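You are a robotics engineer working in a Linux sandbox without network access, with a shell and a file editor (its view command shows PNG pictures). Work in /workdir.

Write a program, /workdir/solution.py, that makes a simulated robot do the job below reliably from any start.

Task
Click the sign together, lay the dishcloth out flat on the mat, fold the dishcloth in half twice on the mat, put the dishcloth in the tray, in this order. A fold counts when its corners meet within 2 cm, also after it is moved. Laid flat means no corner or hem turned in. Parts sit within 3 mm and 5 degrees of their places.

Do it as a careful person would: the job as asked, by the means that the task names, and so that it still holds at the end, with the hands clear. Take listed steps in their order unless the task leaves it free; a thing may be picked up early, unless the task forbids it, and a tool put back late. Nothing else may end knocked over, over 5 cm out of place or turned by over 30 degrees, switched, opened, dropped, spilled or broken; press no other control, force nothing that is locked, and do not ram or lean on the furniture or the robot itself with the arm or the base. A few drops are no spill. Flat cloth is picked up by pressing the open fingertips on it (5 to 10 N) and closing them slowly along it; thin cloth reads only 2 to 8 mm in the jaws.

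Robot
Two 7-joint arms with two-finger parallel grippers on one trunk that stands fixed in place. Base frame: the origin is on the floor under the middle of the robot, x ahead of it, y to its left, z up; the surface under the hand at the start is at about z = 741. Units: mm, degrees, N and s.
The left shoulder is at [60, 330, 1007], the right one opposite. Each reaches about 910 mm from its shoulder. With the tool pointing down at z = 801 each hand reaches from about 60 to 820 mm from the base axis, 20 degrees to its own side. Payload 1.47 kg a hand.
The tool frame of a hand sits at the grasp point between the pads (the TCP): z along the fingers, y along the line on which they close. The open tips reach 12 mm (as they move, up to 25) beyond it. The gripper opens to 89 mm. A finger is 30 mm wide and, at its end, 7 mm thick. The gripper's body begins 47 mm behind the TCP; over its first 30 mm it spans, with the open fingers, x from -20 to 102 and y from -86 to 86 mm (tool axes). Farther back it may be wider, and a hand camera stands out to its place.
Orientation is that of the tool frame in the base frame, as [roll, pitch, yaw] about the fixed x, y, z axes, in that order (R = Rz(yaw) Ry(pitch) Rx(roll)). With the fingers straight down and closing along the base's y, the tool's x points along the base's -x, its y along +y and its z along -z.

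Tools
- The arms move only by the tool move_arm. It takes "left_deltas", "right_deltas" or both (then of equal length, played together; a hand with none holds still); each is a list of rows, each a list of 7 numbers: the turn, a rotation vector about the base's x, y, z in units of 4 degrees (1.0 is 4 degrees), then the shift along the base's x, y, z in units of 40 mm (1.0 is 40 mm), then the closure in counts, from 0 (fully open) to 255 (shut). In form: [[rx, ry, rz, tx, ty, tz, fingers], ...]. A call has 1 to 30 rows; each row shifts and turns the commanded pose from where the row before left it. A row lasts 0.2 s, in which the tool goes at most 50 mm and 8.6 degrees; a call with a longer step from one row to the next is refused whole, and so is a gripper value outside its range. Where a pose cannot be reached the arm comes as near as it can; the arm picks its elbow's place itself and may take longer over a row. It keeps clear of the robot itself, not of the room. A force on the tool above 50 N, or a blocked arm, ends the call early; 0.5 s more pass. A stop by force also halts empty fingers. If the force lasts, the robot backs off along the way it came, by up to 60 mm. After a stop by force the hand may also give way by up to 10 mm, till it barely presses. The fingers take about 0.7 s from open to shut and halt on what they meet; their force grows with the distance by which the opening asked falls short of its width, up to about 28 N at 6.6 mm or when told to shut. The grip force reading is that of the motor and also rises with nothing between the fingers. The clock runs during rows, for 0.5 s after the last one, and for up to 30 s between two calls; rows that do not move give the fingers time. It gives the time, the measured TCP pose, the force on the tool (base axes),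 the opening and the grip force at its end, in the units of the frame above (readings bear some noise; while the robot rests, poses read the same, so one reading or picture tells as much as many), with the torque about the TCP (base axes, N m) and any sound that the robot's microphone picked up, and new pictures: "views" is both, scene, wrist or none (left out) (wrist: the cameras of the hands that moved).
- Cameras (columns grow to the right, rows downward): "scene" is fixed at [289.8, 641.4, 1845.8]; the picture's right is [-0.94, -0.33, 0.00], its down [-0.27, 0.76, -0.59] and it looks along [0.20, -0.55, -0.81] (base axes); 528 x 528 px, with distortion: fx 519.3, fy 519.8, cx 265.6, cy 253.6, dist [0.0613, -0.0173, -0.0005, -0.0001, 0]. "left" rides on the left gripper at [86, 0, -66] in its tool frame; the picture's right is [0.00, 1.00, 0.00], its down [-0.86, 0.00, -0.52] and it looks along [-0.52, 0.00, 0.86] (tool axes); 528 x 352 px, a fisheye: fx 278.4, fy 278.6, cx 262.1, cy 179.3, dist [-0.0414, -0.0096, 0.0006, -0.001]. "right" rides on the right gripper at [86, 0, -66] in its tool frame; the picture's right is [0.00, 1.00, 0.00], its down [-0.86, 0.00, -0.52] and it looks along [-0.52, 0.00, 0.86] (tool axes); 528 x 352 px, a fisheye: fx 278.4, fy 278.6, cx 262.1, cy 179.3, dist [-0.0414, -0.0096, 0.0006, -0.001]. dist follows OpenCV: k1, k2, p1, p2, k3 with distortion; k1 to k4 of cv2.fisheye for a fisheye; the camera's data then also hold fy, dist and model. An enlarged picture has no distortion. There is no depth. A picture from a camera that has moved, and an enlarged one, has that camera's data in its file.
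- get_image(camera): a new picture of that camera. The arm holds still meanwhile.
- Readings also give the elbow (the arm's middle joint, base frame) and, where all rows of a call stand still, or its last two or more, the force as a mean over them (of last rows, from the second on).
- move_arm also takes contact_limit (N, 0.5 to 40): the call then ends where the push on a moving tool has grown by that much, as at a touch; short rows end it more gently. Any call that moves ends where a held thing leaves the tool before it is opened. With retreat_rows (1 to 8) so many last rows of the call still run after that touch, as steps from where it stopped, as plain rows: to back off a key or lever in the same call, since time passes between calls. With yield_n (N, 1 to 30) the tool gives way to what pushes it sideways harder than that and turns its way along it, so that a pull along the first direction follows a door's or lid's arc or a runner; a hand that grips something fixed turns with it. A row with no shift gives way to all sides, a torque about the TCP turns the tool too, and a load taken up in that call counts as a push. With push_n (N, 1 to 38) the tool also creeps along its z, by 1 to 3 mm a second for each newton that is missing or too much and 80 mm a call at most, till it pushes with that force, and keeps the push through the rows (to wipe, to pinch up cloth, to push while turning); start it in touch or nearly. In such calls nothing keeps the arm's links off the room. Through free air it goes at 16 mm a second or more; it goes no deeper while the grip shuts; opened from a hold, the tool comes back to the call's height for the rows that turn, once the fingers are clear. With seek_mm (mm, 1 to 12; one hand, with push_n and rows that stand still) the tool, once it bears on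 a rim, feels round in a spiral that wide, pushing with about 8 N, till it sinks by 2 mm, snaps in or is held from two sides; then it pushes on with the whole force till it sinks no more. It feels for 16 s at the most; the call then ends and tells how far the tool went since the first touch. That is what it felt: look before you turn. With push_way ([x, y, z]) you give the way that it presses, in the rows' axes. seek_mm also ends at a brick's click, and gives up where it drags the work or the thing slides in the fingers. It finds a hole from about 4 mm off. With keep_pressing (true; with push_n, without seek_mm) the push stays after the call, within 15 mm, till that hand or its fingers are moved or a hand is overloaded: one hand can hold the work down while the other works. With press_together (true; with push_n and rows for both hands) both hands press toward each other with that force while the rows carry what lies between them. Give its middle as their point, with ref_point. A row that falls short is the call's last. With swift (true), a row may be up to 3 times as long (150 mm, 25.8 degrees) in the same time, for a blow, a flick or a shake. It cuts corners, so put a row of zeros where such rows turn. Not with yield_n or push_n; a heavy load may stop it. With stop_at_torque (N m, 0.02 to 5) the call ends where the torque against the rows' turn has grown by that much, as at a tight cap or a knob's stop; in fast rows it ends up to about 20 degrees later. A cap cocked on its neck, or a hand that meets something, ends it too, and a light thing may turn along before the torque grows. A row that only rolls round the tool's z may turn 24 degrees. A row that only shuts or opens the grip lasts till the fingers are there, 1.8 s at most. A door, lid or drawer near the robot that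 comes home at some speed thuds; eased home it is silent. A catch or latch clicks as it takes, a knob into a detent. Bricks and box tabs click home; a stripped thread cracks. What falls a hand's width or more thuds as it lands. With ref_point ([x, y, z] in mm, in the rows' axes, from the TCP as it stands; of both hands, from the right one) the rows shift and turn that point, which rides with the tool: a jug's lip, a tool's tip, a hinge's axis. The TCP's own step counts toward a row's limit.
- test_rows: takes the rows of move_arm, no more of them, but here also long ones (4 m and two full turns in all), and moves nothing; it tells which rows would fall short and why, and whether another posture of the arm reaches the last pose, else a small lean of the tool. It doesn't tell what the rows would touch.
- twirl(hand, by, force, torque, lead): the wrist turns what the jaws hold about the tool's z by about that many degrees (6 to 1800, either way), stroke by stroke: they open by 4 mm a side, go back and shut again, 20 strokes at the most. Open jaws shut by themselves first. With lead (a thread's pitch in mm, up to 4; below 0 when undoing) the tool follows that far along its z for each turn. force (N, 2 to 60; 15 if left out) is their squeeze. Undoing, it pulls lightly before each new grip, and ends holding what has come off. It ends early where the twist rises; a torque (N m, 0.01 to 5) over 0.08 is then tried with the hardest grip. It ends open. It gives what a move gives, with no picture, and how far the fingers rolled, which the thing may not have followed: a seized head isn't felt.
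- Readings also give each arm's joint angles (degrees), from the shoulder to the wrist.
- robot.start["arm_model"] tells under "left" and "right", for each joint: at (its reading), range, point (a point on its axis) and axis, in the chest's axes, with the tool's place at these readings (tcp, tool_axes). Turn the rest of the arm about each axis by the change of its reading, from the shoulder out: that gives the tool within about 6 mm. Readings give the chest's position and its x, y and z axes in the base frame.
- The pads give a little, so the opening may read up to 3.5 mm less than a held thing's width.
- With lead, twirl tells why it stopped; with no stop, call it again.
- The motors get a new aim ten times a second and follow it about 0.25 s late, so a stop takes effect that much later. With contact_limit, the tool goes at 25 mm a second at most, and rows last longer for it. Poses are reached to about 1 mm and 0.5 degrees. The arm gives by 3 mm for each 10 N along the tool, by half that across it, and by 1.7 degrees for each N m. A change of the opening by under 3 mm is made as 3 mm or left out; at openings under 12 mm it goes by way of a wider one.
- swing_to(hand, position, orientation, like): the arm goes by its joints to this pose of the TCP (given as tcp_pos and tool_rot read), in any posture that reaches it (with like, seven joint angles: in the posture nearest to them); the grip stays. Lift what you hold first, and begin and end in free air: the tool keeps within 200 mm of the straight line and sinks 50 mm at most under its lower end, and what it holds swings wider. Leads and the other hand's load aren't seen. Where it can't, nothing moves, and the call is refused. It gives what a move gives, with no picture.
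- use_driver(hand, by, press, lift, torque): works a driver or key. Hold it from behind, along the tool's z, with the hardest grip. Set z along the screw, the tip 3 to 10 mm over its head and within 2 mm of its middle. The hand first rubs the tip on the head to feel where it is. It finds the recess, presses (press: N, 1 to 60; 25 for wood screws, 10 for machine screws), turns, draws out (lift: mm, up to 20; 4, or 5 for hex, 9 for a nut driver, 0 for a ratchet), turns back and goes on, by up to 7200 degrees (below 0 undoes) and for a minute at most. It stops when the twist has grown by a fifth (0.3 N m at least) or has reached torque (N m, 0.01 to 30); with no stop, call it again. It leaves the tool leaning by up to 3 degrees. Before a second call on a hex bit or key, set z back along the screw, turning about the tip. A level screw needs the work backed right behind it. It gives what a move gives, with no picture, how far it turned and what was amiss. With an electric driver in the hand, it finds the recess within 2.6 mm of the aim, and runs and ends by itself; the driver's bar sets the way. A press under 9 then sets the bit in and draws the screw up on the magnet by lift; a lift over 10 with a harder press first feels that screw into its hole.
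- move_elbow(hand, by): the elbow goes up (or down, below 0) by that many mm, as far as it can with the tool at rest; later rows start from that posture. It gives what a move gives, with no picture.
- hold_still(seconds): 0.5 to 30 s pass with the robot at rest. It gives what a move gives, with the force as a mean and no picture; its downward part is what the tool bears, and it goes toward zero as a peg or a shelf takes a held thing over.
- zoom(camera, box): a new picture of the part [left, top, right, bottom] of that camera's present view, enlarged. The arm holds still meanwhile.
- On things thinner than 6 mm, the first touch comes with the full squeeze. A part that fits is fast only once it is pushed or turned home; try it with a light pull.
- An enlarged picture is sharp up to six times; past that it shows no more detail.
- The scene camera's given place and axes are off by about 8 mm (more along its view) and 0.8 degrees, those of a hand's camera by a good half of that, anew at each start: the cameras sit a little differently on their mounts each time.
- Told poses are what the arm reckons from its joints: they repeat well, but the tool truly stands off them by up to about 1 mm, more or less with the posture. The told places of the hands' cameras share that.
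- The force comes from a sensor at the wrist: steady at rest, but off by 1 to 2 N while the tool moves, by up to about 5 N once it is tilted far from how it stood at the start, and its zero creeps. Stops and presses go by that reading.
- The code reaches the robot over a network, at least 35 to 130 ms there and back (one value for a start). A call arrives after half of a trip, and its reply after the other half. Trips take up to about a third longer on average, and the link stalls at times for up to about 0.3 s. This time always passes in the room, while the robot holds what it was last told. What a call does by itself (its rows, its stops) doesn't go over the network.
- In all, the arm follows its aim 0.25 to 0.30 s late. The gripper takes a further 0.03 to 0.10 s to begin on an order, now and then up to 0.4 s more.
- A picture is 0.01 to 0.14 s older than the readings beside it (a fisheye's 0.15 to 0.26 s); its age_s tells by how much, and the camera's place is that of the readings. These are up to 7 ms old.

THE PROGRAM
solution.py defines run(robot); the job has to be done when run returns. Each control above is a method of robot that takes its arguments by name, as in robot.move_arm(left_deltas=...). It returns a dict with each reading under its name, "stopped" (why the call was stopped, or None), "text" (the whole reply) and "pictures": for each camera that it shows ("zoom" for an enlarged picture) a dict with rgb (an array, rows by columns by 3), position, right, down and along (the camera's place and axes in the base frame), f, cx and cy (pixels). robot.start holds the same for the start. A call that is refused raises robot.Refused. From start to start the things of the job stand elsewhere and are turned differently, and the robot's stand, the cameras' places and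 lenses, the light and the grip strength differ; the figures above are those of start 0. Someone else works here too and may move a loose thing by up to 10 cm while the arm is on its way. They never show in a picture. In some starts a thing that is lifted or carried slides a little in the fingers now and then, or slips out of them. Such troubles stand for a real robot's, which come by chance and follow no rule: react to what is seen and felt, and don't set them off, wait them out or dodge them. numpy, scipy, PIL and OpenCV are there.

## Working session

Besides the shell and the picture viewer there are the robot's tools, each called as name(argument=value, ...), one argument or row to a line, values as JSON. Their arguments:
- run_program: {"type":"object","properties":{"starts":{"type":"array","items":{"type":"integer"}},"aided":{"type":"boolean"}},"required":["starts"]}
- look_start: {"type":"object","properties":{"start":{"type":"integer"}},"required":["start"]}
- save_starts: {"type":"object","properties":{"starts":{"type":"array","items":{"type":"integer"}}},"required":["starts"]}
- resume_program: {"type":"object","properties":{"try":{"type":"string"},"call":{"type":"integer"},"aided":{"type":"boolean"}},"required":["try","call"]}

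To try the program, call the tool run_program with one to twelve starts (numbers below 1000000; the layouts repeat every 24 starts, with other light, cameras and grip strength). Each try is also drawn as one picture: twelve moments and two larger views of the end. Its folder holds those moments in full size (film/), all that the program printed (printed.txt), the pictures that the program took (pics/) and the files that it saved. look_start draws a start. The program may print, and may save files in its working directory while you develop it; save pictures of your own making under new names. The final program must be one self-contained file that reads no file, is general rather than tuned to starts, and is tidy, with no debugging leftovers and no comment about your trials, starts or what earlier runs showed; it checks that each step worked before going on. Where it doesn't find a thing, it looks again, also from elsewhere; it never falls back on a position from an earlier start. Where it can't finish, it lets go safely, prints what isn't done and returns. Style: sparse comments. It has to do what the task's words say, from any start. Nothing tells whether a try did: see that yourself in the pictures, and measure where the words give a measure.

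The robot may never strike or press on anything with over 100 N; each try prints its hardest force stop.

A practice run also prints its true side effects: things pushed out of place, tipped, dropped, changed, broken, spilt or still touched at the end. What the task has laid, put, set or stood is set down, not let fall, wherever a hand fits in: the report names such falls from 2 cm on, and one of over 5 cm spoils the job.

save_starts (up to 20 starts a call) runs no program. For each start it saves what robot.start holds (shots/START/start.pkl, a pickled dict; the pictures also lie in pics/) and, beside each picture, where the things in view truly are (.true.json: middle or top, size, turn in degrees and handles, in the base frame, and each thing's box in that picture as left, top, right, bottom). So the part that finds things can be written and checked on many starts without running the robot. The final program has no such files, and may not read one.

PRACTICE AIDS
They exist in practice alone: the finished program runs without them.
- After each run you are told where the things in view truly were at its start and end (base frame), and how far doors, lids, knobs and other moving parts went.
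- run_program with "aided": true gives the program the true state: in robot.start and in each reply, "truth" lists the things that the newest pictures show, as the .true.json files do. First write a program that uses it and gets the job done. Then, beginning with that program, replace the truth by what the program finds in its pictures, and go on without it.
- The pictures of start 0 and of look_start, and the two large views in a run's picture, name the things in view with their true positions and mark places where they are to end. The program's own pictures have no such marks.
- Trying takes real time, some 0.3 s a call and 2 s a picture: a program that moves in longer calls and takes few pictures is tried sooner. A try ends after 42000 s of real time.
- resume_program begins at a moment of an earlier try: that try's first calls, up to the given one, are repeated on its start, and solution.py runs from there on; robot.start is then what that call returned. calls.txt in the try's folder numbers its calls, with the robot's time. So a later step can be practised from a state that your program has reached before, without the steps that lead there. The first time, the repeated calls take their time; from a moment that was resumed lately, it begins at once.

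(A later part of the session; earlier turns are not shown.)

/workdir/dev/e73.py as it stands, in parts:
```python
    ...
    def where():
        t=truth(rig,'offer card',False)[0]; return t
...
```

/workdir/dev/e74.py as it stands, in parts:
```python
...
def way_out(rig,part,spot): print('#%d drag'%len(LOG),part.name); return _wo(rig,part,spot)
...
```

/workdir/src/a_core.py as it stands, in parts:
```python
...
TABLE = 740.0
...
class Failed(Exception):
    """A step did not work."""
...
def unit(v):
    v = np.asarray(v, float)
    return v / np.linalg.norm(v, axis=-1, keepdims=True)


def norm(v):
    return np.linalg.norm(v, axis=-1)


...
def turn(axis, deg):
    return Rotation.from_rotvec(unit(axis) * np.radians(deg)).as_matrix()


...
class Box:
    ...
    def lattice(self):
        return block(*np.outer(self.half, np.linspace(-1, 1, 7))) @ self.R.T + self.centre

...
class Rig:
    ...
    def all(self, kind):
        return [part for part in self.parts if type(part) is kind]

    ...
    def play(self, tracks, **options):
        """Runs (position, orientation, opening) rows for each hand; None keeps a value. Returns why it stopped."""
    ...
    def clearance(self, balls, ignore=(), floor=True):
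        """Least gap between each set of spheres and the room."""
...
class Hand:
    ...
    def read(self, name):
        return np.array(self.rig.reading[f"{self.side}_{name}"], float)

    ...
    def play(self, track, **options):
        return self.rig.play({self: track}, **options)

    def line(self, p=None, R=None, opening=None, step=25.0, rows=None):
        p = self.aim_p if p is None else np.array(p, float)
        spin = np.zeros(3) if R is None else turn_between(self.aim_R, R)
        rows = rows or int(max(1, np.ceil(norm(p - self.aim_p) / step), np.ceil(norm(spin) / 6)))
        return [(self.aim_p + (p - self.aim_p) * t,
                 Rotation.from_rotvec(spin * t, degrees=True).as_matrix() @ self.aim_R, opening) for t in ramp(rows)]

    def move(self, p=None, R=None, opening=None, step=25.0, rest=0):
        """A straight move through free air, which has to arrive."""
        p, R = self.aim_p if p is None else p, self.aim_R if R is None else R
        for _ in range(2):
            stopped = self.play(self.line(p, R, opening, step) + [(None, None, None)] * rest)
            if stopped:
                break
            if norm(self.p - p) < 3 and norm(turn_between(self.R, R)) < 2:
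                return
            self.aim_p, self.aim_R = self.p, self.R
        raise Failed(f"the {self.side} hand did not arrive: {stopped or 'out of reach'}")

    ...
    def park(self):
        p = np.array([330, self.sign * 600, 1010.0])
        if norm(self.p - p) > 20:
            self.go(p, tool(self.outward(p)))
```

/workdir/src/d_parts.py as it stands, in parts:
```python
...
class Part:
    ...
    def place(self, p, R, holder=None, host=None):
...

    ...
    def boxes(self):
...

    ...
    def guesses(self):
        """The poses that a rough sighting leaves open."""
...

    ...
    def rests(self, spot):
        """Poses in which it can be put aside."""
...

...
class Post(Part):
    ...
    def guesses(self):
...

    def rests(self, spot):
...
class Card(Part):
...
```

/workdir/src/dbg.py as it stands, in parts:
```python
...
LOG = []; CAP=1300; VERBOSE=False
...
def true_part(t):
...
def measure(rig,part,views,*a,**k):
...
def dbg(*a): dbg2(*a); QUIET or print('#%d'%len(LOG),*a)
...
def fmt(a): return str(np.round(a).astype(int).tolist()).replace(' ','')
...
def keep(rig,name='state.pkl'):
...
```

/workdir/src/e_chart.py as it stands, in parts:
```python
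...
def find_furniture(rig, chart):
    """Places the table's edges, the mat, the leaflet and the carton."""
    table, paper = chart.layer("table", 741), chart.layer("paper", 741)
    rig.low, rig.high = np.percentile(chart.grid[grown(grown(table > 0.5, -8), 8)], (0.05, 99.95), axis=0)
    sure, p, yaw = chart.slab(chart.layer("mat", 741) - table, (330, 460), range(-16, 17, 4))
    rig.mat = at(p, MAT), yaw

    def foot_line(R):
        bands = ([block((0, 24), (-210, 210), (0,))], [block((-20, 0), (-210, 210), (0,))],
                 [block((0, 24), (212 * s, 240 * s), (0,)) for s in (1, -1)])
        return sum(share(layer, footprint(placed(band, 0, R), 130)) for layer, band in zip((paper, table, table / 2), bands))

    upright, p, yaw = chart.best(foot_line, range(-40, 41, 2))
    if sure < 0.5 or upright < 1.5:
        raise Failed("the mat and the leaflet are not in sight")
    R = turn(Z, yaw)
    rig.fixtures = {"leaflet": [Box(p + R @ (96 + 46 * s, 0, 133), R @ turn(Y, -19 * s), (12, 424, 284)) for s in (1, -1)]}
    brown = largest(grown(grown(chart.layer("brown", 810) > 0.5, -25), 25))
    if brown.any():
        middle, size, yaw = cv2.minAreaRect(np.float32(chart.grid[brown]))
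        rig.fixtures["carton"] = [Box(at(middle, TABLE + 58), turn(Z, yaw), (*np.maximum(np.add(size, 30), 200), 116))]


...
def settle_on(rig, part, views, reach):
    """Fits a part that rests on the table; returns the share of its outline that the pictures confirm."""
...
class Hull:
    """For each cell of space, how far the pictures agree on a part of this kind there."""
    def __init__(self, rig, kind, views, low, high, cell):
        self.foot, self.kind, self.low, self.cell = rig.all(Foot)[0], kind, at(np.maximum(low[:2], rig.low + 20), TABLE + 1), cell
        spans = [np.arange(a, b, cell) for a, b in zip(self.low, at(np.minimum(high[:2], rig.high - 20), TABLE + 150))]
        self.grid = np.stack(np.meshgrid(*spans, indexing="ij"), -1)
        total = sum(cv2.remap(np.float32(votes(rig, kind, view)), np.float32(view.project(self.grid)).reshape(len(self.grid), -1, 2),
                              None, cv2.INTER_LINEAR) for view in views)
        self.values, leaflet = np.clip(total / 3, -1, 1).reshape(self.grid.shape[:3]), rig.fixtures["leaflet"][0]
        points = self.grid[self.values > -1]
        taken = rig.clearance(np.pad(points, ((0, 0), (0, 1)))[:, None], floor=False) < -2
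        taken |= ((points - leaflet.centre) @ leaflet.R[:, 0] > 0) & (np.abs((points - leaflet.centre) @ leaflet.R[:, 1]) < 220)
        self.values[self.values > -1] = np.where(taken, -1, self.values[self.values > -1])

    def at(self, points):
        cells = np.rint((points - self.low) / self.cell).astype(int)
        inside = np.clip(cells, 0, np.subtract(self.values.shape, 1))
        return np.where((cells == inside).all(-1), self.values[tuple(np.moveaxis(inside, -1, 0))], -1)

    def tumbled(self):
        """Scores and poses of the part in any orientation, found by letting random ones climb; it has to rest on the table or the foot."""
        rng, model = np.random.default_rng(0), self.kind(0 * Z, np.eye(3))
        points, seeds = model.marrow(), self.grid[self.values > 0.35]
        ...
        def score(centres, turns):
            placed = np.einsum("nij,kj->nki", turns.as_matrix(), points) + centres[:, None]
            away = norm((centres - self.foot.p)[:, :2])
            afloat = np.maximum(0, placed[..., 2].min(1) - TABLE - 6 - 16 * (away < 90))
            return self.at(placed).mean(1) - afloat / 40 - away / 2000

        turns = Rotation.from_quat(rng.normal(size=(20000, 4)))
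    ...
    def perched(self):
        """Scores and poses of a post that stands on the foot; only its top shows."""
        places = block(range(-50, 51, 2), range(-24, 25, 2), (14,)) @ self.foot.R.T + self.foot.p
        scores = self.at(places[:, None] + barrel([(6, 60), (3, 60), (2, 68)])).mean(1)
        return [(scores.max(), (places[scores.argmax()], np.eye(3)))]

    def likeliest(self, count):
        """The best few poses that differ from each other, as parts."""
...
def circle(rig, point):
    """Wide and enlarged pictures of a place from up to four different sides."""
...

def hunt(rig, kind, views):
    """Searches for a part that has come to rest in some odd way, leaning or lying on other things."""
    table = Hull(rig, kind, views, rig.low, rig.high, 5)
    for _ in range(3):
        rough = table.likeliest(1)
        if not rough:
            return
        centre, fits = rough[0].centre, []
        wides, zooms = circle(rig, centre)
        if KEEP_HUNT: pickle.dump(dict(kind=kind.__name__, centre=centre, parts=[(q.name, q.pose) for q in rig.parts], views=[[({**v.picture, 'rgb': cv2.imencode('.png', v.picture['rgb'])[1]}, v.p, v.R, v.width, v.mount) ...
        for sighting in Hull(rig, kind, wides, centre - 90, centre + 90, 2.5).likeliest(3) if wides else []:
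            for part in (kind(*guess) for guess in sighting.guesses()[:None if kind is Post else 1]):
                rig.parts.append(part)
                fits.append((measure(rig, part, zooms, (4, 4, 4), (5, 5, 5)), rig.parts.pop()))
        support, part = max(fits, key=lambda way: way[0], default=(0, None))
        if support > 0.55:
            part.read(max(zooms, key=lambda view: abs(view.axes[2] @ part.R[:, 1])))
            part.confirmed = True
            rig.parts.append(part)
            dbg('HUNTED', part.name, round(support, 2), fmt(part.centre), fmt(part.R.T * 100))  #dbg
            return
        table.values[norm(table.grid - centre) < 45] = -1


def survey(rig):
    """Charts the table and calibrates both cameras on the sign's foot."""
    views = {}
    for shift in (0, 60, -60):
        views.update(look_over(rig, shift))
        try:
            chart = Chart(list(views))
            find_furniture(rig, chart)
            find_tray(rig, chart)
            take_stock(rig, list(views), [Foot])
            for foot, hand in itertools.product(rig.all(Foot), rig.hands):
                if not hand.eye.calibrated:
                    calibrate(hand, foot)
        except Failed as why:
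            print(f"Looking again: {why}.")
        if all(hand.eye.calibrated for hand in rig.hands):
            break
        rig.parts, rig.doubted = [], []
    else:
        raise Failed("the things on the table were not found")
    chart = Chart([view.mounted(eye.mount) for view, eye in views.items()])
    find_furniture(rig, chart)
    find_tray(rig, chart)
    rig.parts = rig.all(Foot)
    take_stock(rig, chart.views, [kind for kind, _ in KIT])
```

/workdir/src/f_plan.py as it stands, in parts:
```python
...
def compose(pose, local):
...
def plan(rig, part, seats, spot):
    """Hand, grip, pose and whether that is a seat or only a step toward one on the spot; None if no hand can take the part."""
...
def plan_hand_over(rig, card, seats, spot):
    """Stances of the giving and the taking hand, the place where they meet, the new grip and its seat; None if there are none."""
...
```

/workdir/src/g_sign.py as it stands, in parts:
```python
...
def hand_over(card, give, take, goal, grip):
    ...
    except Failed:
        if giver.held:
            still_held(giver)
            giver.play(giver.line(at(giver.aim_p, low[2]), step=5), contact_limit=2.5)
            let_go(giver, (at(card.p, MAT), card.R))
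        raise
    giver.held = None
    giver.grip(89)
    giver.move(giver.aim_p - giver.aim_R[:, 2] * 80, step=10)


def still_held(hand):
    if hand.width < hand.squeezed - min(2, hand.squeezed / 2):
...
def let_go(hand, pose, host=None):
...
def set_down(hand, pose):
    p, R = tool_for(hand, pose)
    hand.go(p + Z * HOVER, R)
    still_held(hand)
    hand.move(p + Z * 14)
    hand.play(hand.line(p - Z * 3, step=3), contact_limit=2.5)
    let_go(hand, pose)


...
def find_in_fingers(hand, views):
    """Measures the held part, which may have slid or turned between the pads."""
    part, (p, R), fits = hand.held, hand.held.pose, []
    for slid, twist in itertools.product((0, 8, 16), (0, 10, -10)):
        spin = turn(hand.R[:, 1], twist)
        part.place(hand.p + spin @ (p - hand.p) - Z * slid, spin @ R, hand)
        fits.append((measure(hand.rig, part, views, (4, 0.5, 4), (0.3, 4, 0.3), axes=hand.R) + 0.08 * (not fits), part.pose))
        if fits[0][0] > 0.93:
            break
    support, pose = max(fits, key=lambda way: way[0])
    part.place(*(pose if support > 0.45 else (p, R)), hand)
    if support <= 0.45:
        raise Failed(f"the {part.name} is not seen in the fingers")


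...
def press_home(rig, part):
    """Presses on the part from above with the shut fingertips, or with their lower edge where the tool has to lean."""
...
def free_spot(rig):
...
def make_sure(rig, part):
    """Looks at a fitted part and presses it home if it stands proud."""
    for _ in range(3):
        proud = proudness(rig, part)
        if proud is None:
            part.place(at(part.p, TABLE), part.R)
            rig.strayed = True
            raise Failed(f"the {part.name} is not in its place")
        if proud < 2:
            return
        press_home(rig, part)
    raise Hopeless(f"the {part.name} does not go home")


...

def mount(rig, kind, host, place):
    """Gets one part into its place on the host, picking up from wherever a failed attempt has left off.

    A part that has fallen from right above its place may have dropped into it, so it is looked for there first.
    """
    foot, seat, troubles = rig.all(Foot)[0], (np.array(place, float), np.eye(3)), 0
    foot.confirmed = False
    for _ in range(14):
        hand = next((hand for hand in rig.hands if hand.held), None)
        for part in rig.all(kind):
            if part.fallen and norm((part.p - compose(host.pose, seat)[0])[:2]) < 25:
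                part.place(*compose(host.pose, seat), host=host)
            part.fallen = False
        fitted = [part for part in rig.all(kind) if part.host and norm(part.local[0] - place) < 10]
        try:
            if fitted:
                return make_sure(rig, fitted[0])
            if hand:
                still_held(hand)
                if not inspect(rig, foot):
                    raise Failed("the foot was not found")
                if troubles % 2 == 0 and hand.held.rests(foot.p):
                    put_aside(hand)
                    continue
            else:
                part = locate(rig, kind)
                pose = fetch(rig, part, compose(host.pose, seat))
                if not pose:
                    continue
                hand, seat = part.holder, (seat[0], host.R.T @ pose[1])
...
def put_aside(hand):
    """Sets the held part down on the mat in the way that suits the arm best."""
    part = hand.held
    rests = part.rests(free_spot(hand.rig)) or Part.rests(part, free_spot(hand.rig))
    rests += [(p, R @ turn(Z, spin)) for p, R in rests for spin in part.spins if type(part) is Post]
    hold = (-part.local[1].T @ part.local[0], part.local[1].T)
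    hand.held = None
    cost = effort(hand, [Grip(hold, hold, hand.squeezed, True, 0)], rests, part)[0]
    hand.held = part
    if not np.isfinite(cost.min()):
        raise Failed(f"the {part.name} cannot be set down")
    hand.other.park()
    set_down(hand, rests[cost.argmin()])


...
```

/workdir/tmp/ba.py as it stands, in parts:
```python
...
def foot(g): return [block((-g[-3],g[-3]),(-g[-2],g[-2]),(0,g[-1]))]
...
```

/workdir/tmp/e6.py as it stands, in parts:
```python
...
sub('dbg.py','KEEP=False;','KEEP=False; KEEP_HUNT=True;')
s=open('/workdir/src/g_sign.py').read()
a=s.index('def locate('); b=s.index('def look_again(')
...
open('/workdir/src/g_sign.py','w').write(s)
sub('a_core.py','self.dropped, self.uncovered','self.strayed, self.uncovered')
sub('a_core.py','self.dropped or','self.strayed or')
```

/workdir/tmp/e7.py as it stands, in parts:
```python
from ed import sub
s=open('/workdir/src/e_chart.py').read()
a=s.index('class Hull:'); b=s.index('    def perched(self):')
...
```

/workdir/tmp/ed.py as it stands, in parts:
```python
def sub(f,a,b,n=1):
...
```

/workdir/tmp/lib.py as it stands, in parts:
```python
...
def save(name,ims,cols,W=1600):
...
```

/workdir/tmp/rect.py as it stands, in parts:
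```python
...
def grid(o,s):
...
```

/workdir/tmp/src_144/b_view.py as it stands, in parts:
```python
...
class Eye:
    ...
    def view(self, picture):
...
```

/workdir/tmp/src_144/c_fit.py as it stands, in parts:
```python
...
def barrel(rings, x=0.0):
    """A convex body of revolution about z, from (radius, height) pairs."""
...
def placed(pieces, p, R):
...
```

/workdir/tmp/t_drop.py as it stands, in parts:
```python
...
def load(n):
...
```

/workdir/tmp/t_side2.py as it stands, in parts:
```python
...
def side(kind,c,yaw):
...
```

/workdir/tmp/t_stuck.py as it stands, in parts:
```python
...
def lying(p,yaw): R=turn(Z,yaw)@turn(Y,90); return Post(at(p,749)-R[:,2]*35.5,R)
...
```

```bash
cd /workdir/tmp; cp -r ../src src_145; cat ed.py; cat > e1.py <<'E'
from ed import sub
sub('a_core.py','''        """A straight move through free air, which has to arrive."""
        p, R = self.aim_p if p is None else p, self.aim_R if R is None else R
''','''        """A straight move through free air, which has to arrive; it sinks slowly, since a stop takes effect late."""
        p, R = self.aim_p if p is None else p, self.aim_R if R is None else R
        step = min(step, 8 / max(0.01, -unit(p - self.aim_p + 1e-9)[2]))
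''')
sub('g_sign.py','''    hand.move(p + Z * 14)
    hand.play(hand.line(p - Z * 3, step=3), contact_limit=2.5)
    let_go(hand, pose)
''','''    part = hand.held
    if not hand.play(hand.line(p + Z * 14, step=5), contact_limit=5):
        hand.play(hand.line(p - Z * 3, step=3), contact_limit=2.5)
    part.confirmed, part.fumbled = abs(hand.p[2] - p[2]) < 4 and type(part) is Post, 0
    let_go(hand, pose)
''')
sub('g_sign.py','''    giver.move(giver.aim_p - giver.aim_R[:, 2] * 80, step=10)
''','''    giver.move(giver.aim_p - giver.aim_R[:, 2] * 80, step=10)
    giver.park()
    taker.play(taker.line(taker.aim_p + Z * 90, step=12))
''')
sub('g_sign.py','''    for slid, twist in itertools.product((0, 8, 16), (0, 10, -10)):
        spin = turn(hand.R[:, 1], twist)
        part.place(hand.p + spin @ (p - hand.p) - Z * slid, spin @ R, hand)
        fits.append((measure(hand.rig, part, views, (4, 0.5, 4), (0.3, 4, 0.3), axes=hand.R) + 0.08 * (not fits), part.pose))
        if fits[0][0] > 0.93:
            break
''','''    for twist, slid in itertools.product((0, 10, -10, 22, -22, 34, -34), (0, 8, 16)):
        if fits and fits[0][0] > 0.93 or abs(twist) > 10 and max(fits, key=lambda way: way[0])[0] > 0.6:
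            break
        spin = turn(hand.R[:, 1], twist)
        part.place(hand.p + spin @ (p - hand.p) - Z * slid, spin @ R, hand)
        fits.append((measure(hand.rig, part, views, (4, 0.5, 4), (0.3, 4, 0.3), axes=hand.R) + 0.08 * (not fits), part.pose))
''')
sub('g_sign.py','''            part.place(at(part.p, TABLE), part.R)
            rig.strayed = True
            raise Failed(f"the {part.name} is not in its place")''','''            part.place(at(part.p, TABLE), part.R)
            part.fallen = rig.strayed = True
            raise Failed(f"the {part.name} is not in its place")''')
sub('g_sign.py','''def mount(rig, kind, host, place):
    """Gets one part into its place on the host, picking up from wherever a failed attempt has left off.

    A part that has fallen from right above its place may have dropped into it, so it is looked for there first.
    """
''','''def search_sign(rig, part, host, seat):
    """Looks on and around the sign for a part that has fallen there; a post that has dropped onto its stud is pressed home."""
    kind, (p, R) = type(part), compose(host.pose, seat)
    rig.parts.remove(part)
    found = examine(rig, kind, kind(p, R).centre, [kind(p + Z * up, R) for up in (0, part.travel / 2, part.travel)])
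    if not found:
        rig.parts.append(part)
    elif kind is Post and found.upright and norm((found.p - p)[:2]) < 4:
        found.place(*compose(host.pose, seat), host=host)
        press_home(rig, found)


def mount(rig, kind, host, place):
    """Gets one part into its place on the host, picking up from wherever a failed attempt has left off."""
''')
sub('g_sign.py','''        for part in rig.all(kind):
            if part.fallen and norm((part.p - compose(host.pose, seat)[0])[:2]) < 25:
                part.place(*compose(host.pose, seat), host=host)
            part.fallen = False
        fitted = [part for part in rig.all(kind) if part.host and norm(part.local[0] - place) < 10]
        try:
            if fitted:
                return make_sure(rig, fitted[0])
''','''        try:
            for part in rig.all(kind):
                fallen, part.fallen = part.fallen, False
                if fallen and norm((part.p - compose(host.pose, seat)[0])[:2]) < 30:
                    search_sign(rig, part, host, seat)
            for part in rig.all(kind):
                if part.host and norm(part.local[0] - place) < 10:
                    return make_sure(rig, part)
''')
sub('g_sign.py','''                if troubles % 2 == 0 and hand.held.rests(foot.p):''','''                if troubles % (4 if kind is Card else 2) == 0:''')
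sub('e_chart.py','''        spans = [np.arange(a, b, cell) for a, b in zip(self.low, at(np.minimum(high[:2], rig.high - 20), TABLE + 150))]''','''        spans = [np.arange(a, b, cell) for a, b in zip(self.low, at(np.minimum(high[:2], rig.high - 20), TABLE + 200))]''')
sub('e_chart.py','''        points = self.grid[self.values > -1]
        taken = rig.clearance(np.pad(points, ((0, 0), (0, 1)))[:, None], floor=False) < -2
        taken |= ((points - leaflet.centre) @ leaflet.R[:, 0] > 0) & (np.abs((points - leaflet.centre) @ leaflet.R[:, 1]) < 220)
        self.values[self.values > -1] = np.where(taken, -1, self.values[self.values > -1])

    def at(self, points):
        cells = np.rint((points - self.low) / self.cell).astype(int)
        inside = np.clip(cells, 0, np.subtract(self.values.shape, 1))
        return np.where((cells == inside).all(-1), self.values[tuple(np.moveaxis(inside, -1, 0))], -1)

    def tumbled(self):
        """Scores and poses of the part in any orientation, found by letting random ones climb; it has to rest on the table or the foot."""
''','''        live, self.gaps = self.values > -1, np.full(self.values.shape, 99.0)
        self.gaps[live] = rig.clearance(np.pad(self.grid[live], ((0, 0), (0, 1)))[:, None])
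        behind = (self.grid - leaflet.centre) @ leaflet.R
        self.values[(self.gaps < -2) | (behind[..., 0] > 0) & (np.abs(behind[..., 1]) < 220)] = -1

    def at(self, points):
        """The agreement at these points, and how far they are from anything that could bear the part."""
        cells = np.rint((points - self.low) / self.cell).astype(int)
        inside = np.clip(cells, 0, np.subtract(self.values.shape, 1))
        index = tuple(np.moveaxis(inside, -1, 0))
        return np.where((cells == inside).all(-1), self.values[index], -1), self.gaps[index]

    def tumbled(self):
        """Scores and poses of the part in any orientation, found by letting random ones climb."""
''')
sub('e_chart.py','''            placed = np.einsum("nij,kj->nki", turns.as_matrix(), points) + centres[:, None]
            away = norm((centres - self.foot.p)[:, :2])
            afloat = np.maximum(0, placed[..., 2].min(1) - TABLE - 6 - 16 * (away < 90))
            return self.at(placed).mean(1) - afloat / 40 - away / 2000
''','''            values, gaps = self.at(np.einsum("nij,kj->nki", turns.as_matrix(), points) + centres[:, None])
            return values.mean(1) - np.clip(gaps.min(1) - 6, 0, 40) / 40 - norm((centres - self.foot.p)[:, :2]) / 2000
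''')
sub('e_chart.py','''barrel([(6, 60), (3, 60), (2, 68)])).mean(1)''','''barrel([(6, 60), (3, 60), (2, 68)]))[0].mean(1)''')
s=open('../src/e_chart.py').read()
a=s.index('def hunt('); b=s.index('def survey(')
s=s[:a]+'''def examine(rig, kind, centre, expected=()):
    """Looks from several sides for a part that rests at this place in whatever way; adds and returns it if it is there."""
    (wides, zooms), foot, fits = circle(rig, centre), rig.all(Foot)[0], []
    if KEEP_HUNT: pickle.dump(dict(kind=kind.__name__, centre=centre, expected=[q.pose for q in expected], views=[[({**v.picture, 'rgb': cv2.imencode('.png', v.picture['rgb'])[1]}, v.p, v.R, v.width, v.mount) for v in vs] for vs in (wides, zooms)]), open('hunt%d.pkl' % len(LOG), 'wb')); keep(rig, 'huntstate%d.pkl' % len(LOG))  #dbg
    if not wides:
        return None
    if expected:
        settle_on(rig, foot, zooms, 4)
    for sighting in (*expected, *Hull(rig, kind, wides, centre - 90, centre + 90, 2.5).likeliest(3)):
        for part in (kind(*guess) for guess in sighting.guesses()[:None if kind is Post else 1]):
            rig.parts.append(part)
            fits.append((measure(rig, part, zooms, (4, 4, 4), (5, 5, 5)), rig.parts.pop()))
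    support, part = max(fits, key=lambda way: way[0], default=(0, None))
    if support < 0.55:
        return None
    part.read(max(zooms, key=lambda view: abs(view.axes[2] @ part.R[:, 1])))
    part.confirmed = True
    rig.parts.append(part)
    dbg('HUNTED', part.name, round(support, 2), fmt(part.centre), fmt(part.R.T * 100))  #dbg
    return part


def hunt(rig, kind, views):
    """Searches the table for a part that has come to rest in some odd way, leaning or lying on other things."""
    table = Hull(rig, kind, views, rig.low, rig.high, 5)
    for _ in range(3):
        rough = table.likeliest(1)
        if not rough or examine(rig, kind, rough[0].centre):
            return
        table.values[norm(table.grid - rough[0].centre) < 45] = -1


'''+s[b:]
open('../src/e_chart.py','w').write(s)
E
python e1.py; sed -n 80,145p ../src/dbg.py | cut -c1-260; cat t_stuck.py | cut -c1-220; ls ../runs/145_start*/hunt[0-9]*.pkl | wc -l
```

```text
def sub(f,a,b,n=1):
    f='/workdir/src/'+f; s=open(f).read(); assert s.count(a)>=1,(f,a); open(f,'w').write(s.replace(a,b,n))
    t=truth(rig,'dishcloth',False)
    return np.array(t[0]['own_corners'])[ORDER or [0,1,2,3]] if t else np.zeros((4,3))
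def spread(C): return max(norm(a-c) for a in C for c in C)
def fmt(a): return str(np.round(a).astype(int).tolist()).replace(' ','')
ORDER=[]
def report(rig,cloth,tag):
    C=corners_true(rig,True); M=rig.mat[0]; head='%s m%.2f a%.2f yaw %.0f'%(tag,cloth.match,cloth.area/cloth.size.prod(),cloth.yaw)
    if not C.any(): return dbg(head)
    dbg2(tag,fmt(C-M))
    if tag in ('open','cover'):
        C0=np.array(truth(rig,'dishcloth',False)[0]['own_corners']); ORDER[:]=[int(((C0-C0.mean(0))@d).argmax()) for d in ((-1,-1,0),(-1,1,0),(1,1,0),(1,-1,0))]
        err=max(min(norm(c[:2]-k[:2]) for k in cloth.corners) for c in C)
        return dbg(head,'at',fmt((cloth.p-M)[:2]),'warp %.0f err %.0f'%(cloth.warp,err))
    v=cloth.R[:,0]*np.sign(cloth.R[1,0]); u=np.cross(v,Z)*CFG['way']
    if tag=='strip': return dbg(head,'B-T left,right',fmt((C[0]-C[1])@np.array([u,v]).T),fmt((C[3]-C[2])@np.array([u,v]).T))
    dbg(head,fmt((C[[0,2,3]]-C[1])@np.array([u,v,Z]).T),'SPREAD %.0f'%spread(C))
def hung(rig,tag,u):
    C=corners_true(rig,True); w=[float(h.width) for h in rig.hands if h.opening==0]
    if not C.any(): return dbg(tag,w)
    if spread(C)>200: return dbg(tag,fmt((C[0]-C[1])@np.array([u,-Z]).T),fmt((C[3]-C[2])@np.array([u,-Z]).T),w)
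    u=u*np.sign((truth(rig,'dishcloth',False)[0]['centre']-C.mean(0))@u); dbg(tag,fmt((C[[0,2,3]]-C[1])@np.array([u,-Z]).T),'S%.0f'%spread(C),w)
def recall(robot):
    p=[t for t in robot.start['truth'] if t['name']=='dishcloth'][0]['centre']
    for n in range(24):
        for f in __import__('glob').glob('/workdir/shots/%d/pics/*.true.json'%n):
            j=__import__('json').load(open(f)); j=j if isinstance(j,list) else next(v for v in j.values() if isinstance(v,list))
            if any(t['name']=='dishcloth' and norm(np.subtract(t['centre'],p))<2.5 for t in j):
                rig=restore(robot,sorted(__import__('glob').glob('/workdir/states/%d.pkl'%(72+n)))[0]); fake_sign(rig); rig.layout=72+n; return rig
def keep(rig,name='state.pkl'):
    pickle.dump(dict(tray=(rig.tray.centre,rig.tray.R,rig.tray.half*2),mat=rig.mat,low=rig.low,high=rig.high,fixtures={k:[(b.centre,b.R,b.half*2) for b in v] for k,v in rig.fixtures.items()},parts=[(q.name,q.pose) for q in rig.parts],mounts=[h.eye.mount for h 
def restore(robot,path):
    st=pickle.load(open(path,'rb')); rig=Rig(robot); rig.mat,rig.low,rig.high=st['mat'],st['low'],st['high']
    rig.fixtures={k:[Box(*b) for b in v] for k,v in st['fixtures'].items()}
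    if len(rig.fixtures['tray'])==1: rig.tray=rig.fixtures['tray'][0]; rig.fixtures['tray']=walls(rig.tray)
    else: rig.tray=Box(*st['tray'])
    rig.parts=[{'foot':Foot,'post':Post,'frame':Frame,'card':Card,'clip':Clip}[n](*pose) for n,pose in st['parts']]
    for h,m in zip(rig.hands,st['mounts']): h.eye.mount,h.eye.calibrated=m,True
    return rig
def fake_sign(rig):
    f=rig.all(Foot)[0]; rig.fixtures['sign']=[Box(f.p+Z*85,f.R,(96,22,170))]
CFG=dict(film=0,bite=25,sh=3.5,zb=7,d1=17,pull=0,way=-1,H=85,dx=62,gx=65,px=530,al=12,v=12,so=10)
def peek(rig,tag,zoom=None):
    C=corners_true(rig,True); dbg(tag,fmt(C-rig.mat[0]),'spread %.0f'%spread(C) if spread(C)<100 else '')
    return C
def shot(rig,tag):
    if not CFG['pics']: return
    peek(rig,tag); pic=LOG[-1]['pictures']['scene']; v=View(pic,Z,np.eye(3),0); u=v.project(at(rig.mat[0],800)); u=np.clip(u,110,418)
    rig.call('zoom',camera='scene',box=[int(k) for k in (*(u-110),*(u+110))])
def trace(rig,tag,way,second):
    if second or not CFG['trace']: return
    C=corners_true(rig,True); a,b=rig.left.p,rig.right.p; u=unit(at(a-b,0)); d=(C-(a+b)/2)@u
    dbg2(tag,'hem %.1f'%d.mean(),fmt(d)); CFG.setdefault('hems',[]).append(round(d.mean(),1))
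def scene_box(rig,P,hw):
    pic=[r for r in LOG if 'scene' in (r.get('pictures') or {})][-1]['pictures']['scene']; u=np.clip(View(pic,Z,np.eye(3),0).project(P),hw,528-hw)
    return [int(k) for k in (*(u-hw),*(u+hw))]
def laid(rig,tag,u,v):
    C=corners_true(rig,True)
    if not C.any(): return dbg(tag)
    dbg(tag,fmt((C[[0,2,3]]-C[1])@np.array([u,v,Z]).T),'y%.0f'%(C[1]-rig.mat[0])[1])
def QUIETLY(f,*a):
    global QUIET
    q,QUIET=QUIET,True; f(*a); QUIET=q
def sign_report(rig):
    T=rig.call('get_image',camera='scene').get('truth') or []
    f=[t for t in T if t['name']=='sign foot']
    if f: dbg('SIGN',*[t['name'].split()[-1]+fmt(np.subtract(t['centre'],at(f[0]['centre'],0))) for t in T if t['name'] in ('sign post','card frame','offer card','header clip')])
exec(open('/workdir/tmp/lib.py').read())
dbg2=lambda *a:0
def scene(n,run):
    rig=Rig(Fake(n%24)); d='/workdir/runs/%s_start%d/pics/'%(run,n)
    views=[picview(f,np.zeros(6)) for s in ('left','right') for f in sorted(glob.glob(d+'*_%s.png'%s))[1:4]]
    chart=Chart(views); find_furniture(rig,chart)
    try: find_tray(rig,chart)
    except Failed as e: print(e); rig.fixtures['tray']=[]
    return rig
def lying(p,yaw): R=turn(Z,yaw)@turn(Y,90); return Post(at(p,749)-R[:,2]*35.5,R)
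if __name__=='__main__':
  for n,post,others in ((92,lying((790,-133),11),[Frame(at((681,-186),740),turn(Z,-6))]),(93,lying((733,-127),-174),[Frame(at((787,-276),740),turn(Z,92))])):
    rig=scene(n,'128'); foot=Foot(at((665,50),740),turn(Z,-90)); rig.parts=[foot,post]+others
    print(n,[(b.centre.round(),bearing(b.R[:,1]).round()) for b in rig.fixtures['leaflet']], 'gap',rig.clearance(np.c_[post.pieces()[0],np.zeros(48)],[post],False))
    grips=post.grips(); hand=rig.right; out=[]
    for g in grips:
        p,R=compose(post.pose,g.take); balls=hand.shape(p+np.outer((0,.4,1),Z*HOVER),np.tile(R,(3,1,1)),opening_for(g.width)); above=balls[0,:,2]-balls[0,:,3]-TABLE
        out.append((rig.clearance(balls,[post],False).min().round(1),above.min().round(1),hand.chain.postures(p,R)[1][0].round(1),g.width,fmt(R[:,2]*100),fmt(R[:,0]*100)))
    for o in sorted(out,reverse=True)[:8]: print('  ',*o)
    c=effort(hand,grips,[post.pose])[:,0]; print(np.sort(c)[:8])
40
```

```bash
cd /workdir; diff -rq src tmp/src_145; grep -n "def examine\|def search_sign\|def hunt" src/*.py; cd tmp; python -c "exec(open('lib.py').read()); print('ok')"; cat t_out.py | cut -c1-240; ls ../runs/145_start{75,76,86,90}/huntstate*
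```

```text
Files src/a_core.py and tmp/src_145/a_core.py differ
Files src/e_chart.py and tmp/src_145/e_chart.py differ
Files src/g_sign.py and tmp/src_145/g_sign.py differ
src/e_chart.py:399:def examine(rig, kind, centre, expected=()):
src/e_chart.py:421:def hunt(rig, kind, views):
src/g_sign.py:344:def search_sign(rig, part, host, seat):
ok
exec(open('/workdir/tmp/t_stuck.py').read().split("if __name__")[0])
import time
def tryit(rig,post):
    t=time.time(); foot=rig.all(Foot)[0]
    w=plan(rig,post,compose(foot.pose,(np.array([32,0,14.]),np.eye(3))),free_spot(rig)); print('plan',w and (w[0].side,w[3]),time.time()-t)
    for h in rig.hands: print(h.side,len(pressing_poses(h,post)[0]))
    try:
        st=way_out(rig,post,free_spot(rig)); print('way',st.hand.side,st.cost.round(1),fmt(st.track[0][0]),fmt(st.track[-1][0]-st.track[0][0]),fmt(st.track[0][1].T*100),time.time()-t)
    except Failed as e: print(e,time.time()-t)
rig=scene(132,'144'); print(rig.tray.centre,bearing(rig.tray.R[:,0]),rig.mat)
post=lying((607,-341),-3); rig.parts=[Foot(at(rig.mat[0]+(225,100,0),740),turn(Z,-90)),post]; tryit(rig,post)
rig=scene(143,'144'); print([(b.centre.round(),bearing(b.R[:,1]).round()) for b in rig.fixtures['leaflet']])
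post=lying((794,160),77); card=Card(at((754,202),748),turn(Z,-60)); rig.fixtures['block']=[Box(at((754,202),750),turn(Z,-60),(76,28,20))]
rig.parts=[Foot(at((715,50),740),turn(Z,-90)),post,card]; tryit(rig,post)
../runs/145_start90/huntstate340.pkl
../runs/145_start90/huntstate364.pkl
../runs/145_start90/huntstate388.pklls: cannot access '../runs/145_start75/huntstate*': No such file or directory
ls: cannot access '../runs/145_start76/huntstate*': No such file or directory
ls: cannot access '../runs/145_start86/huntstate*': No such file or directory
```

```bash
cd /workdir/tmp; cut -c1-260 t_drop.py; cut -c1-260 t_ho.py | head -30; ls ../states | head -30 | tr '\n' ' '
```

```text
exec(open('/workdir/tmp/t_side2.py').read().split("if __name__=='__main__':\n  rig")[0])
import sys,time
def load(n):
    rig=restore(Fake(n%24),'/workdir/states/%d.pkl'%n); rig.parts=rig.all(Foot); rig.fixtures.pop('sign',0); return rig
def story(rig,part,seat):
    out=[]
    for _ in range(6):
        spot=free_spot(rig); w=plan(rig,part,seat,spot)
        if w:
            out.append(w[0].side[0]+('F' if w[3] else 'U' if w[2][1][2,2]>.8 else 'L')+'%d'%w[1].width)
            if w[3]: return out
            part.place(*w[2])
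        else:
            try: s=way_out(rig,part,spot)
            except Failed: return out+['STUCK']
            d=s.track[-1][0]-s.track[0][0]; part.place(part.p+d,part.R); out.append('drag%s c%.0f'%(fmt(d[:2]),s.cost))
    return out+['LOOP']
if __name__=='__main__':
  rng=np.random.default_rng(int(sys.argv[2])); names=sorted(int(f.split('/')[-1][:-4]) for f in glob.glob('/workdir/states/*.pkl') if f.split('/')[-1][:-4].isdigit())
  for k in range(int(sys.argv[1])):
    n=rng.choice(names); rig=load(n); foot=rig.parts[0]; kind=(Post,Post,Frame,Clip)[k%4]
    while True:
        c=foot.p+rng.normal(size=3)*(60,120,0); yaw=rng.uniform(0,360)
        part=lying(c,yaw) if kind is Post else side(kind,at(c,750 if kind is Frame else 746),yaw)
        g=rig.clearance(part.balls()[None],floor=False)[0]
        if g>-2 and rig.fixtures['leaflet'][1].distance(part.centre)<rig.fixtures['leaflet'][0].distance(part.centre)-150 and (kind is not Post or g<25): break
    seat=compose(foot.pose,(np.array({Post:(32,0,14),Frame:(0,0,74),Clip:(0,0,141)}[kind],float),np.eye(3)))
    rig.parts.append(part); t=time.time(); print(n,part.name,fmt(part.centre-foot.p),round(yaw),'gap',round(g),story(rig,part,seat),round(time.time()-t),flush=True)
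exec(open('/workdir/tmp/t_drop.py').read().split("if __name__=='__main__':\n  rng")[0])
rng=np.random.default_rng(int(sys.argv[2])); names=[73,75,76,77,78,79,82,83,85,86,87,89,90,91,94,95,72,74,80]
for k in range(int(sys.argv[1])):
    n=rng.choice(names); rig=load(n); foot=rig.parts[0]
    for kind,place in ((Post,(32,0,14)),(Post,(-32,0,14)),(Frame,(0,0,74))):
        q=kind(Z,np.eye(3)); q.place(*compose(foot.pose,(np.array(place,float),np.eye(3))),host=foot); rig.parts.append(q)
    while True:
        c=at(foot.p+(-40,0,0)+rng.normal(size=3)*(80,120,0),741.8); yaw=rng.uniform(0,360); R=turn(Z,yaw)@turn(X,rng.choice((90,-90)))
        card=Card(c-R[:,2]*30,R); g=rig.clearance(card.balls()[None],floor=False)[0]
        if g>-5 and rig.fixtures['leaflet'][1].distance(card.centre)<rig.fixtures['leaflet'][0].distance(card.centre)-150: break
    rig.parts.append(card); seat=compose(foot.pose,(np.array((0,0,91.)),np.eye(3))); seats=[(seat[0],seat[1]@turn(Z,s)) for s in (0,180)]
    t=time.time(); out=[]; c0=card.centre
    for _ in range(4):
        assert not plan(rig,card,seats,free_spot(rig))
        w=plan_hand_over(rig,card,seats,free_spot(rig))
        if w: out.append('%s %.1f %.1f top %.0f->%.0f tilt %s'%(w[0].hand.side,w[0].cost,w[1].cost,bearing(card.R[:,2]),bearing(w[2][1][:,2]),fmt(w[0].track[0][1][:,2]*100))); break
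        try: s=way_out(rig,card,free_spot(rig))
        except Failed: out.append('STUCK'); break
        d=s.track[-1][0]-s.track[0][0]; card.place(card.p+d,card.R); out.append('drag'+fmt(d[:2]))
    print(n,fmt(c0-foot.p),'gap',round(g),out,round(time.time()-t),flush=True)
72.pkl 73.pkl 74.pkl 75.pkl 76.pkl 77.pkl 78.pkl 79.pkl 80.pkl 81.pkl 82.pkl 83.pkl 85.pkl 86.pkl 87.pkl 89.pkl 90.pkl 91.pkl 94.pkl 95.pkl 
```

```bash
cd /workdir/tmp; cat > t_mc.py <<'E'
exec(open('/workdir/tmp/t_drop.py').read().split("if __name__=='__main__':\n  rng")[0])
names=[73,75,76,77,78,79,82,83,85,86,87,89,90,91,94,95,72,74,80]
def truths(n):
    T={}
    for f in glob.glob('/workdir/shots/%d/pics/*.true.json'%(n%24)):
        j=json.load(open(f)); j=j if isinstance(j,list) else next(v for v in j.values() if isinstance(v,list))
        for t in j: T[t['name']]=t
    return T
ORD=[Post,Frame,Card,Clip]; NM={Frame:'card frame',Card:'offer card',Clip:'header clip'}
def case(k):
    rng=np.random.default_rng(k); n=rng.choice(names); rig=load(n); foot=rig.parts[0]; kind=ORD[k%4]; T=truths(n)
    for K,place in ((Post,(32,0,14)),(Post,(-32,0,14)),(Frame,(0,0,74)),(Card,(0,0,91)),(Clip,(0,0,141))):
        pose=compose(foot.pose,(np.array(place,float),np.eye(3)))
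        if K is kind: seat=pose
        elif ORD.index(K)<ORD.index(kind): q=K(Z,np.eye(3)); q.place(*pose,host=foot); rig.parts.append(q)
        elif NM[K] in T: rig.parts.append(true_part(T[NM[K]]))
    while True:
        c=foot.p+rng.normal(size=3)*(60,80,0)+X*30; yaw=rng.uniform(0,360); R=turn(Z,yaw)@turn(X,rng.choice((90,-90)))
        part=lying(c,yaw) if kind is Post else Card(at(c,741)-R[:,2]*30,R) if kind is Card else side(kind,at(c,750 if kind is Frame else 746),yaw)
        g=rig.clearance(np.pad(np.vstack([b.lattice() for b in part.boxes()]),((0,0),(0,1)))[None],floor=False)[0]
        if g>0 and (part.centre-rig.fixtures['leaflet'][0].centre)@rig.fixtures['leaflet'][0].R[:,0]<0 and c[0]>foot.p[0]-20: break
    rig.parts.append(part); return n,rig,part,[(seat[0],seat[1]@turn(Z,s)) for s in part.spins],g
def story(rig,part,seats):
    out=[]
    for _ in range(6):
        spot=free_spot(rig); w=plan(rig,part,seats,spot)
        if w: return out+[w[0].side[0]+('F' if w[3] else 'S')]
        if type(part) is Card and plan_hand_over(rig,part,seats,spot): return out+['HO']
        try: s=way_out(rig,part,spot)
        except Failed: return out+['STUCK']
        d=s.track[-1][0]-s.track[0][0]; part.place(part.p+d,part.R); out.append('drag%s t%d'%(fmt(d[:2]),np.degrees(np.arccos(-s.track[0][1][2,2]))))
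    return out+['LOOP']
if __name__=='__main__':
  for k in eval(sys.argv[1]):
    n,rig,part,seats,g=case(k); t=time.time(); foot=rig.parts[0]
    print(k,n,part.name,fmt((part.centre-foot.p)[:2]),'x%d'%foot.p[0],'gap',round(g),story(rig,part,seats),round(time.time()-t),flush=True)
E
export OMP_NUM_THREADS=1; (timeout 560 python t_mc.py "range(0,24)" > mc0.txt 2>&1 &) ; timeout 560 python t_mc.py "range(24,48)" > mc1.txt 2>&1; sleep 15; cat mc0.txt mc1.txt
```

```text
0 72 post [52,104] x715 gap 6 ['lF'] 1
1 85 frame [90,-217] x612 gap 30 ['rS'] 1
2 95 card [-19,-126] x715 gap 25 ['HO'] 2
3 95 clip [17,-162] x715 gap 55 ['lS'] 1
4 91 post [44,126] x714 gap 22 ['lF'] 0
5 90 frame [46,-99] x716 gap 1 ['rS'] 1
6 85 card [137,-204] x612 gap 42 ['drag[8,-44] t48', 'drag[34,-29] t25', 'HO'] 13
7 74 clip [39,-78] x716 gap 3 ['rS'] 0
8 91 post [19,-77] x714 gap 5 ['lS'] 1
9 85 frame [124,-32] x612 gap 1 ['STUCK'] 1
10 94 card [3,-117] x663 gap 24 ['HO'] 2
11 76 clip [-10,-154] x664 gap 63 ['rS'] 1
12 89 post [76,-128] x664 gap 0 ['rF'] 0
13 74 frame [22,82] x716 gap 3 ['lS'] 1
14 76 card [189,-70] x664 gap 47 ['STUCK'] 5
15 74 clip [-10,-128] x716 gap 53 ['rS'] 1
16 87 post [38,-73] x665 gap 6 ['lS'] 1
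17 94 frame [-16,92] x663 gap 6 ['lS'] 1
18 72 card [24,-133] x715 gap 27 ['drag[-123,-22] t24', 'HO'] 7
19 89 clip [49,-58] x664 gap 3 ['drag[0,-125] t24', 'lS'] 2
20 72 post [16,-114] x715 gap 42 ['rF'] 1
21 79 frame [121,-143] x614 gap 1 ['STUCK'] 1
22 94 card [-4,-211] x663 gap 61 ['HO'] 2
23 73 clip [171,-25] x715 gap 34 ['STUCK'] 1
24 83 post [51,-93] x664 gap 9 ['lF'] 1
25 86 frame [145,84] x764 gap 1 ['STUCK'] 1
26 72 card [179,178] x715 gap 38 ['STUCK'] 5
27 73 clip [2,-96] x715 gap 9 ['rS'] 1
28 90 post [146,82] x716 gap 19 ['STUCK'] 1
29 74 frame [195,36] x716 gap 18 ['STUCK'] 1
30 76 card [172,-75] x664 gap 18 ['STUCK'] 5
31 87 clip [137,96] x665 gap 8 ['STUCK'] 1
32 72 post [76,-2] x715 gap 9 ['lS'] 1
33 72 frame [40,242] x715 gap 6 ['lS'] 1
34 75 card [134,-62] x665 gap 12 ['STUCK'] 5
35 75 clip [-6,-165] x665 gap 15 ['rS'] 1
36 83 post [38,29] x664 gap 1 ['drag[0,125] t0', 'lF'] 2
37 77 frame [43,-106] x665 gap 4 ['lS'] 1
38 78 card [31,-123] x664 gap 11 ['HO'] 2
39 80 clip [147,-39] x667 gap 7 ['STUCK'] 1
40 87 post [28,-87] x665 gap 19 ['lS'] 2
41 90 frame [34,-103] x716 gap 1 ['lS'] 1
42 75 card [0,-95] x665 gap 1 ['drag[-117,-43] t45', 'HO'] 7
43 86 clip [52,-166] x764 gap 14 ['rS'] 0
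44 90 post [65,-30] x716 gap 6 ['lF'] 0
45 74 frame [8,-145] x716 gap 32 ['rS'] 1
46 86 card [-5,-145] x764 gap 41 ['HO'] 1
47 75 clip [140,-50] x665 gap 43 ['STUCK'] 1
```

```bash
cd /workdir/tmp; python - <<'E'
from ed import sub
sub('e_chart.py','(12, 424, 284)) for s in (1, -1)]}','(12, 424, 284)) for s in (-1, 1)]}')
E
sed -i "s/@rig.fixtures\['leaflet'\]\[0\].R\[:,0\]<0 and c\[0\]>foot.p\[0\]-20/@rig.fixtures['leaflet'][0].R[:,0]<0 and c[0]>foot.p[0]+15/; s/rig=load(n); foot=rig.parts\[0\]; kind/rig=load(n); rig.fixtures['leaflet'].reverse(); foot=rig.parts[0]; kind/" t_mc.py
export OMP_NUM_THREADS=1; (timeout 560 python t_mc.py "range(100,160)" > mc0.txt 2>&1 &) ; timeout 560 python t_mc.py "range(160,220)" > mc1.txt 2>&1; sleep 25; cat mc0.txt mc1.txt | wc -l; cat mc0.txt mc1.txt | grep -E "STUCK|LOOP|drag.*drag"
```

```text
111
108 73 post [33,161] x715 gap 2 ['STUCK'] 2
122 72 card [53,68] x715 gap 0 ['drag[-8,44] t24', 'drag[-8,44] t24', 'HO'] 12
127 86 clip [49,11] x764 gap 2 ['drag[8,44] t48', 'drag[0,-45] t48', 'drag[0,45] t48', 'drag[0,-45] t48', 'drag[0,45] t48', 'drag[0,-45] t48', 'LOOP'] 9
130 91 card [59,5] x714 gap 0 ['STUCK'] 5
135 86 clip [52,-14] x764 gap 4 ['STUCK'] 1
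143 74 clip [61,17] x716 gap 2 ['drag[0,45] t31', 'drag[0,-45] t31', 'drag[0,45] t31', 'drag[0,-45] t31', 'drag[0,45] t31', 'drag[0,-45] t31', 'LOOP'] 10
146 72 card [27,138] x715 gap 7 ['drag[8,44] t0', 'drag[8,-44] t25', 'drag[-8,44] t25', 'drag[8,-44] t25', 'drag[-8,44] t25', 'drag[8,-44] t25', 'LOOP'] 29
150 86 card [60,164] x764 gap 0 ['drag[0,-125] t48', 'drag[0,45] t48', 'drag[0,-45] t48', 'drag[0,45] t48', 'drag[0,-45] t48', 'drag[0,45] t48', 'LOOP'] 24
180 78 post [81,115] x664 gap 0 ['STUCK'] 2
183 80 clip [47,81] x667 gap 7 ['drag[8,-44] t24', 'drag[0,45] t24', 'lS'] 4
```

```bash
cd /workdir/tmp; for s in 75 76 86 90; do echo == $s; grep -E "DROP|HUNT|DRAG|rec m[0-9]+ \w+ True|FAILED" ../runs/145_start$s/log.txt | grep -v "cannot reach the cloth" | cut -c1-150 | tail -7; done
```

```text
== 75
#569 FAILED no hand can get at the frame < way_out way_out fetch mount build_sign
#573  rec m325 frame True [0.22 0.26 0.1  0.8  0.66 0.67] [677.  40. 750.]
#573 FAILED no hand can get at the frame < way_out way_out fetch mount build_sign
#581  rec m337 frame True [0.23 0.23 0.1  0.77 0.65 0.67] [677.  40. 750.]
#581 FAILED no hand can get at the frame < way_out way_out fetch mount build_sign
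#589  rec m349 frame True [0.23 0.23 0.08 0.78 0.63 0.64] [677.  40. 750.]
#589 FAILED no hand can get at the frame < way_out way_out fetch mount build_sign
== 76
#794 FAILED no hand can get at the card < way_out way_out fetch mount build_sign
#837  rec m444 card True [0.14 0.13 0.08 1.   0.79 0.78] [723. -49. 741.]
#837 FAILED no hand can get at the card < way_out way_out fetch mount build_sign
#849  rec m456 card True [0.22 0.24 0.19 0.54 0.71 0.38] [722. -49. 746.]
#849 FAILED no hand can get at the card < way_out way_out fetch mount build_sign
#904  rec m492 card True [0.26 0.23 0.19 0.95 0.71 0.68] [723. -49. 741.]
#904 FAILED no hand can get at the card < way_out way_out fetch mount build_sign
== 86
#434 FAILED no hand can get at the frame < way_out way_out fetch mount build_sign
#438  rec m219 frame True [0.31 0.31 0.29 0.74 0.49 0.66] [836. 112. 750.]
#438 FAILED no hand can get at the frame < way_out way_out fetch mount build_sign
#442  rec m225 frame True [0.32 0.32 0.28 0.8  0.47 0.7 ] [836. 112. 750.]
#442 FAILED no hand can get at the frame < way_out way_out fetch mount build_sign
#446  rec m231 frame True [0.31 0.31 0.29 0.76 0.44 0.72] [836. 112. 750.]
#446 FAILED no hand can get at the frame < way_out way_out fetch mount build_sign
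== 90
#594 FAILED no hand can get at the card < way_out way_out fetch mount build_sign
#599  rec m213 card True [0.24 0.35 0.12 0.62 0.82 0.63] [766. 136. 746.]
#599 FAILED no hand can get at the card < way_out way_out fetch mount build_sign
#604  rec m219 card True [0.29 0.34 0.09 0.61 0.84 0.62] [766. 136. 746.]
#604 FAILED no hand can get at the card < way_out way_out fetch mount build_sign
#609  rec m225 card True [0.23 0.29 0.14 0.62 0.82 0.63] [766. 136. 746.]
#609 FAILED no hand can get at the card < way_out way_out fetch mount build_sign
```

```bash
cd /workdir/tmp; for s in 75 76 86 90; do grep -E "DROP|drag|hunt" ../runs/145_start$s/printed.txt | cut -c1-150 | uniq -f1 | tail -4; done;  grep -E "DRAG" ../runs/145_start{75,76,86,90}/log.txt | cut -c1-170; rm -f a.png; python - <<'E'
import cv2,numpy as np
exec(open('lib.py').read())
save('a.png',[cv2.imread('/workdir/runs/145_start%d/m%03d.jpg'%a)[...,::-1] for a in ((75,346),(76,489),(86,228),(90,223))],4,1400)
E
```

```text
#128 DROP post mode 0 [('[634,-256,749]', 78.0, 90), ('[649,-118,749]', 78.0, 90)] foot [665,-50]
#138 drag post
#264 DROP frame mode 2 [('[712,-47,763]', -101.0, 94)] foot [665,-51]
#287 drag frame
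#297 DROP frame mode 2 [('[715,-6,750]', 100.0, 90)] foot [662,-49]
#319 drag frame
#563 DROP card mode 2 [('[723,-48,741]', -90.0, 90)] foot [664,-49]
#591 drag card
#181 DROP post mode 0 [('[744,-50,775]', 170.0, 0), ('[542,-89,750]', -60.0, 90)] foot [765,50]
#395 DROP frame mode 0 [('[836,112,750]', 91.0, 90)] foot [764,49]
#402 drag frame
#254 DROP frame mode 2 [('[715,156,853]', 90.0, 0)] foot [716,149]
#388 hunt Frame [] [('[667,47,751]', 160.0, 90)]
#531 DROP card mode 2 [('[766,137,749]', 94.0, 104)] foot [715,150]
#555 drag card
../runs/145_start75/log.txt:#138 DRAG post right 8.345302253450287 [657,-143,749] [-117,-43,0] [[-97,24,0],[24,97,0],[0,0,-100]]
../runs/145_start75/log.txt:#287 DRAG frame left 15.053014298310783 [713,-46,755] [-8,44,0] [[14,98,-14],[69,-20,-69],[-71,0,-71]]
../runs/145_start75/log.txt:#437 DRAG frame left 12.869345984695697 [716,-18,745] [-15,42,0] [[-9,-100,-4],[-90,10,-42],[42,0,-91]]
../runs/145_start75/log.txt:#484 DRAG frame left 9.856447070234143 [715,13,745] [-123,-22,0] [[14,-99,0],[-99,-14,0],[0,0,-100]]
../runs/145_start75/log.txt:#537 DRAG frame left 7.301883905703351 [711,24,750] [-123,-22,0] [[39,-92,0],[-92,-39,0],[0,0,-100]]
../runs/145_start76/log.txt:#178 DRAG post left 9.784380943251158 [743,123,749] [-42,-74,0] [[-56,-79,26],[-72,61,33],[-42,0,-91]]
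../runs/145_start76/log.txt:#319 DRAG frame left 11.593016819434187 [715,-7,750] [0,45,0] [[15,-99,7],[-89,-17,-42],[42,0,-91]]
```

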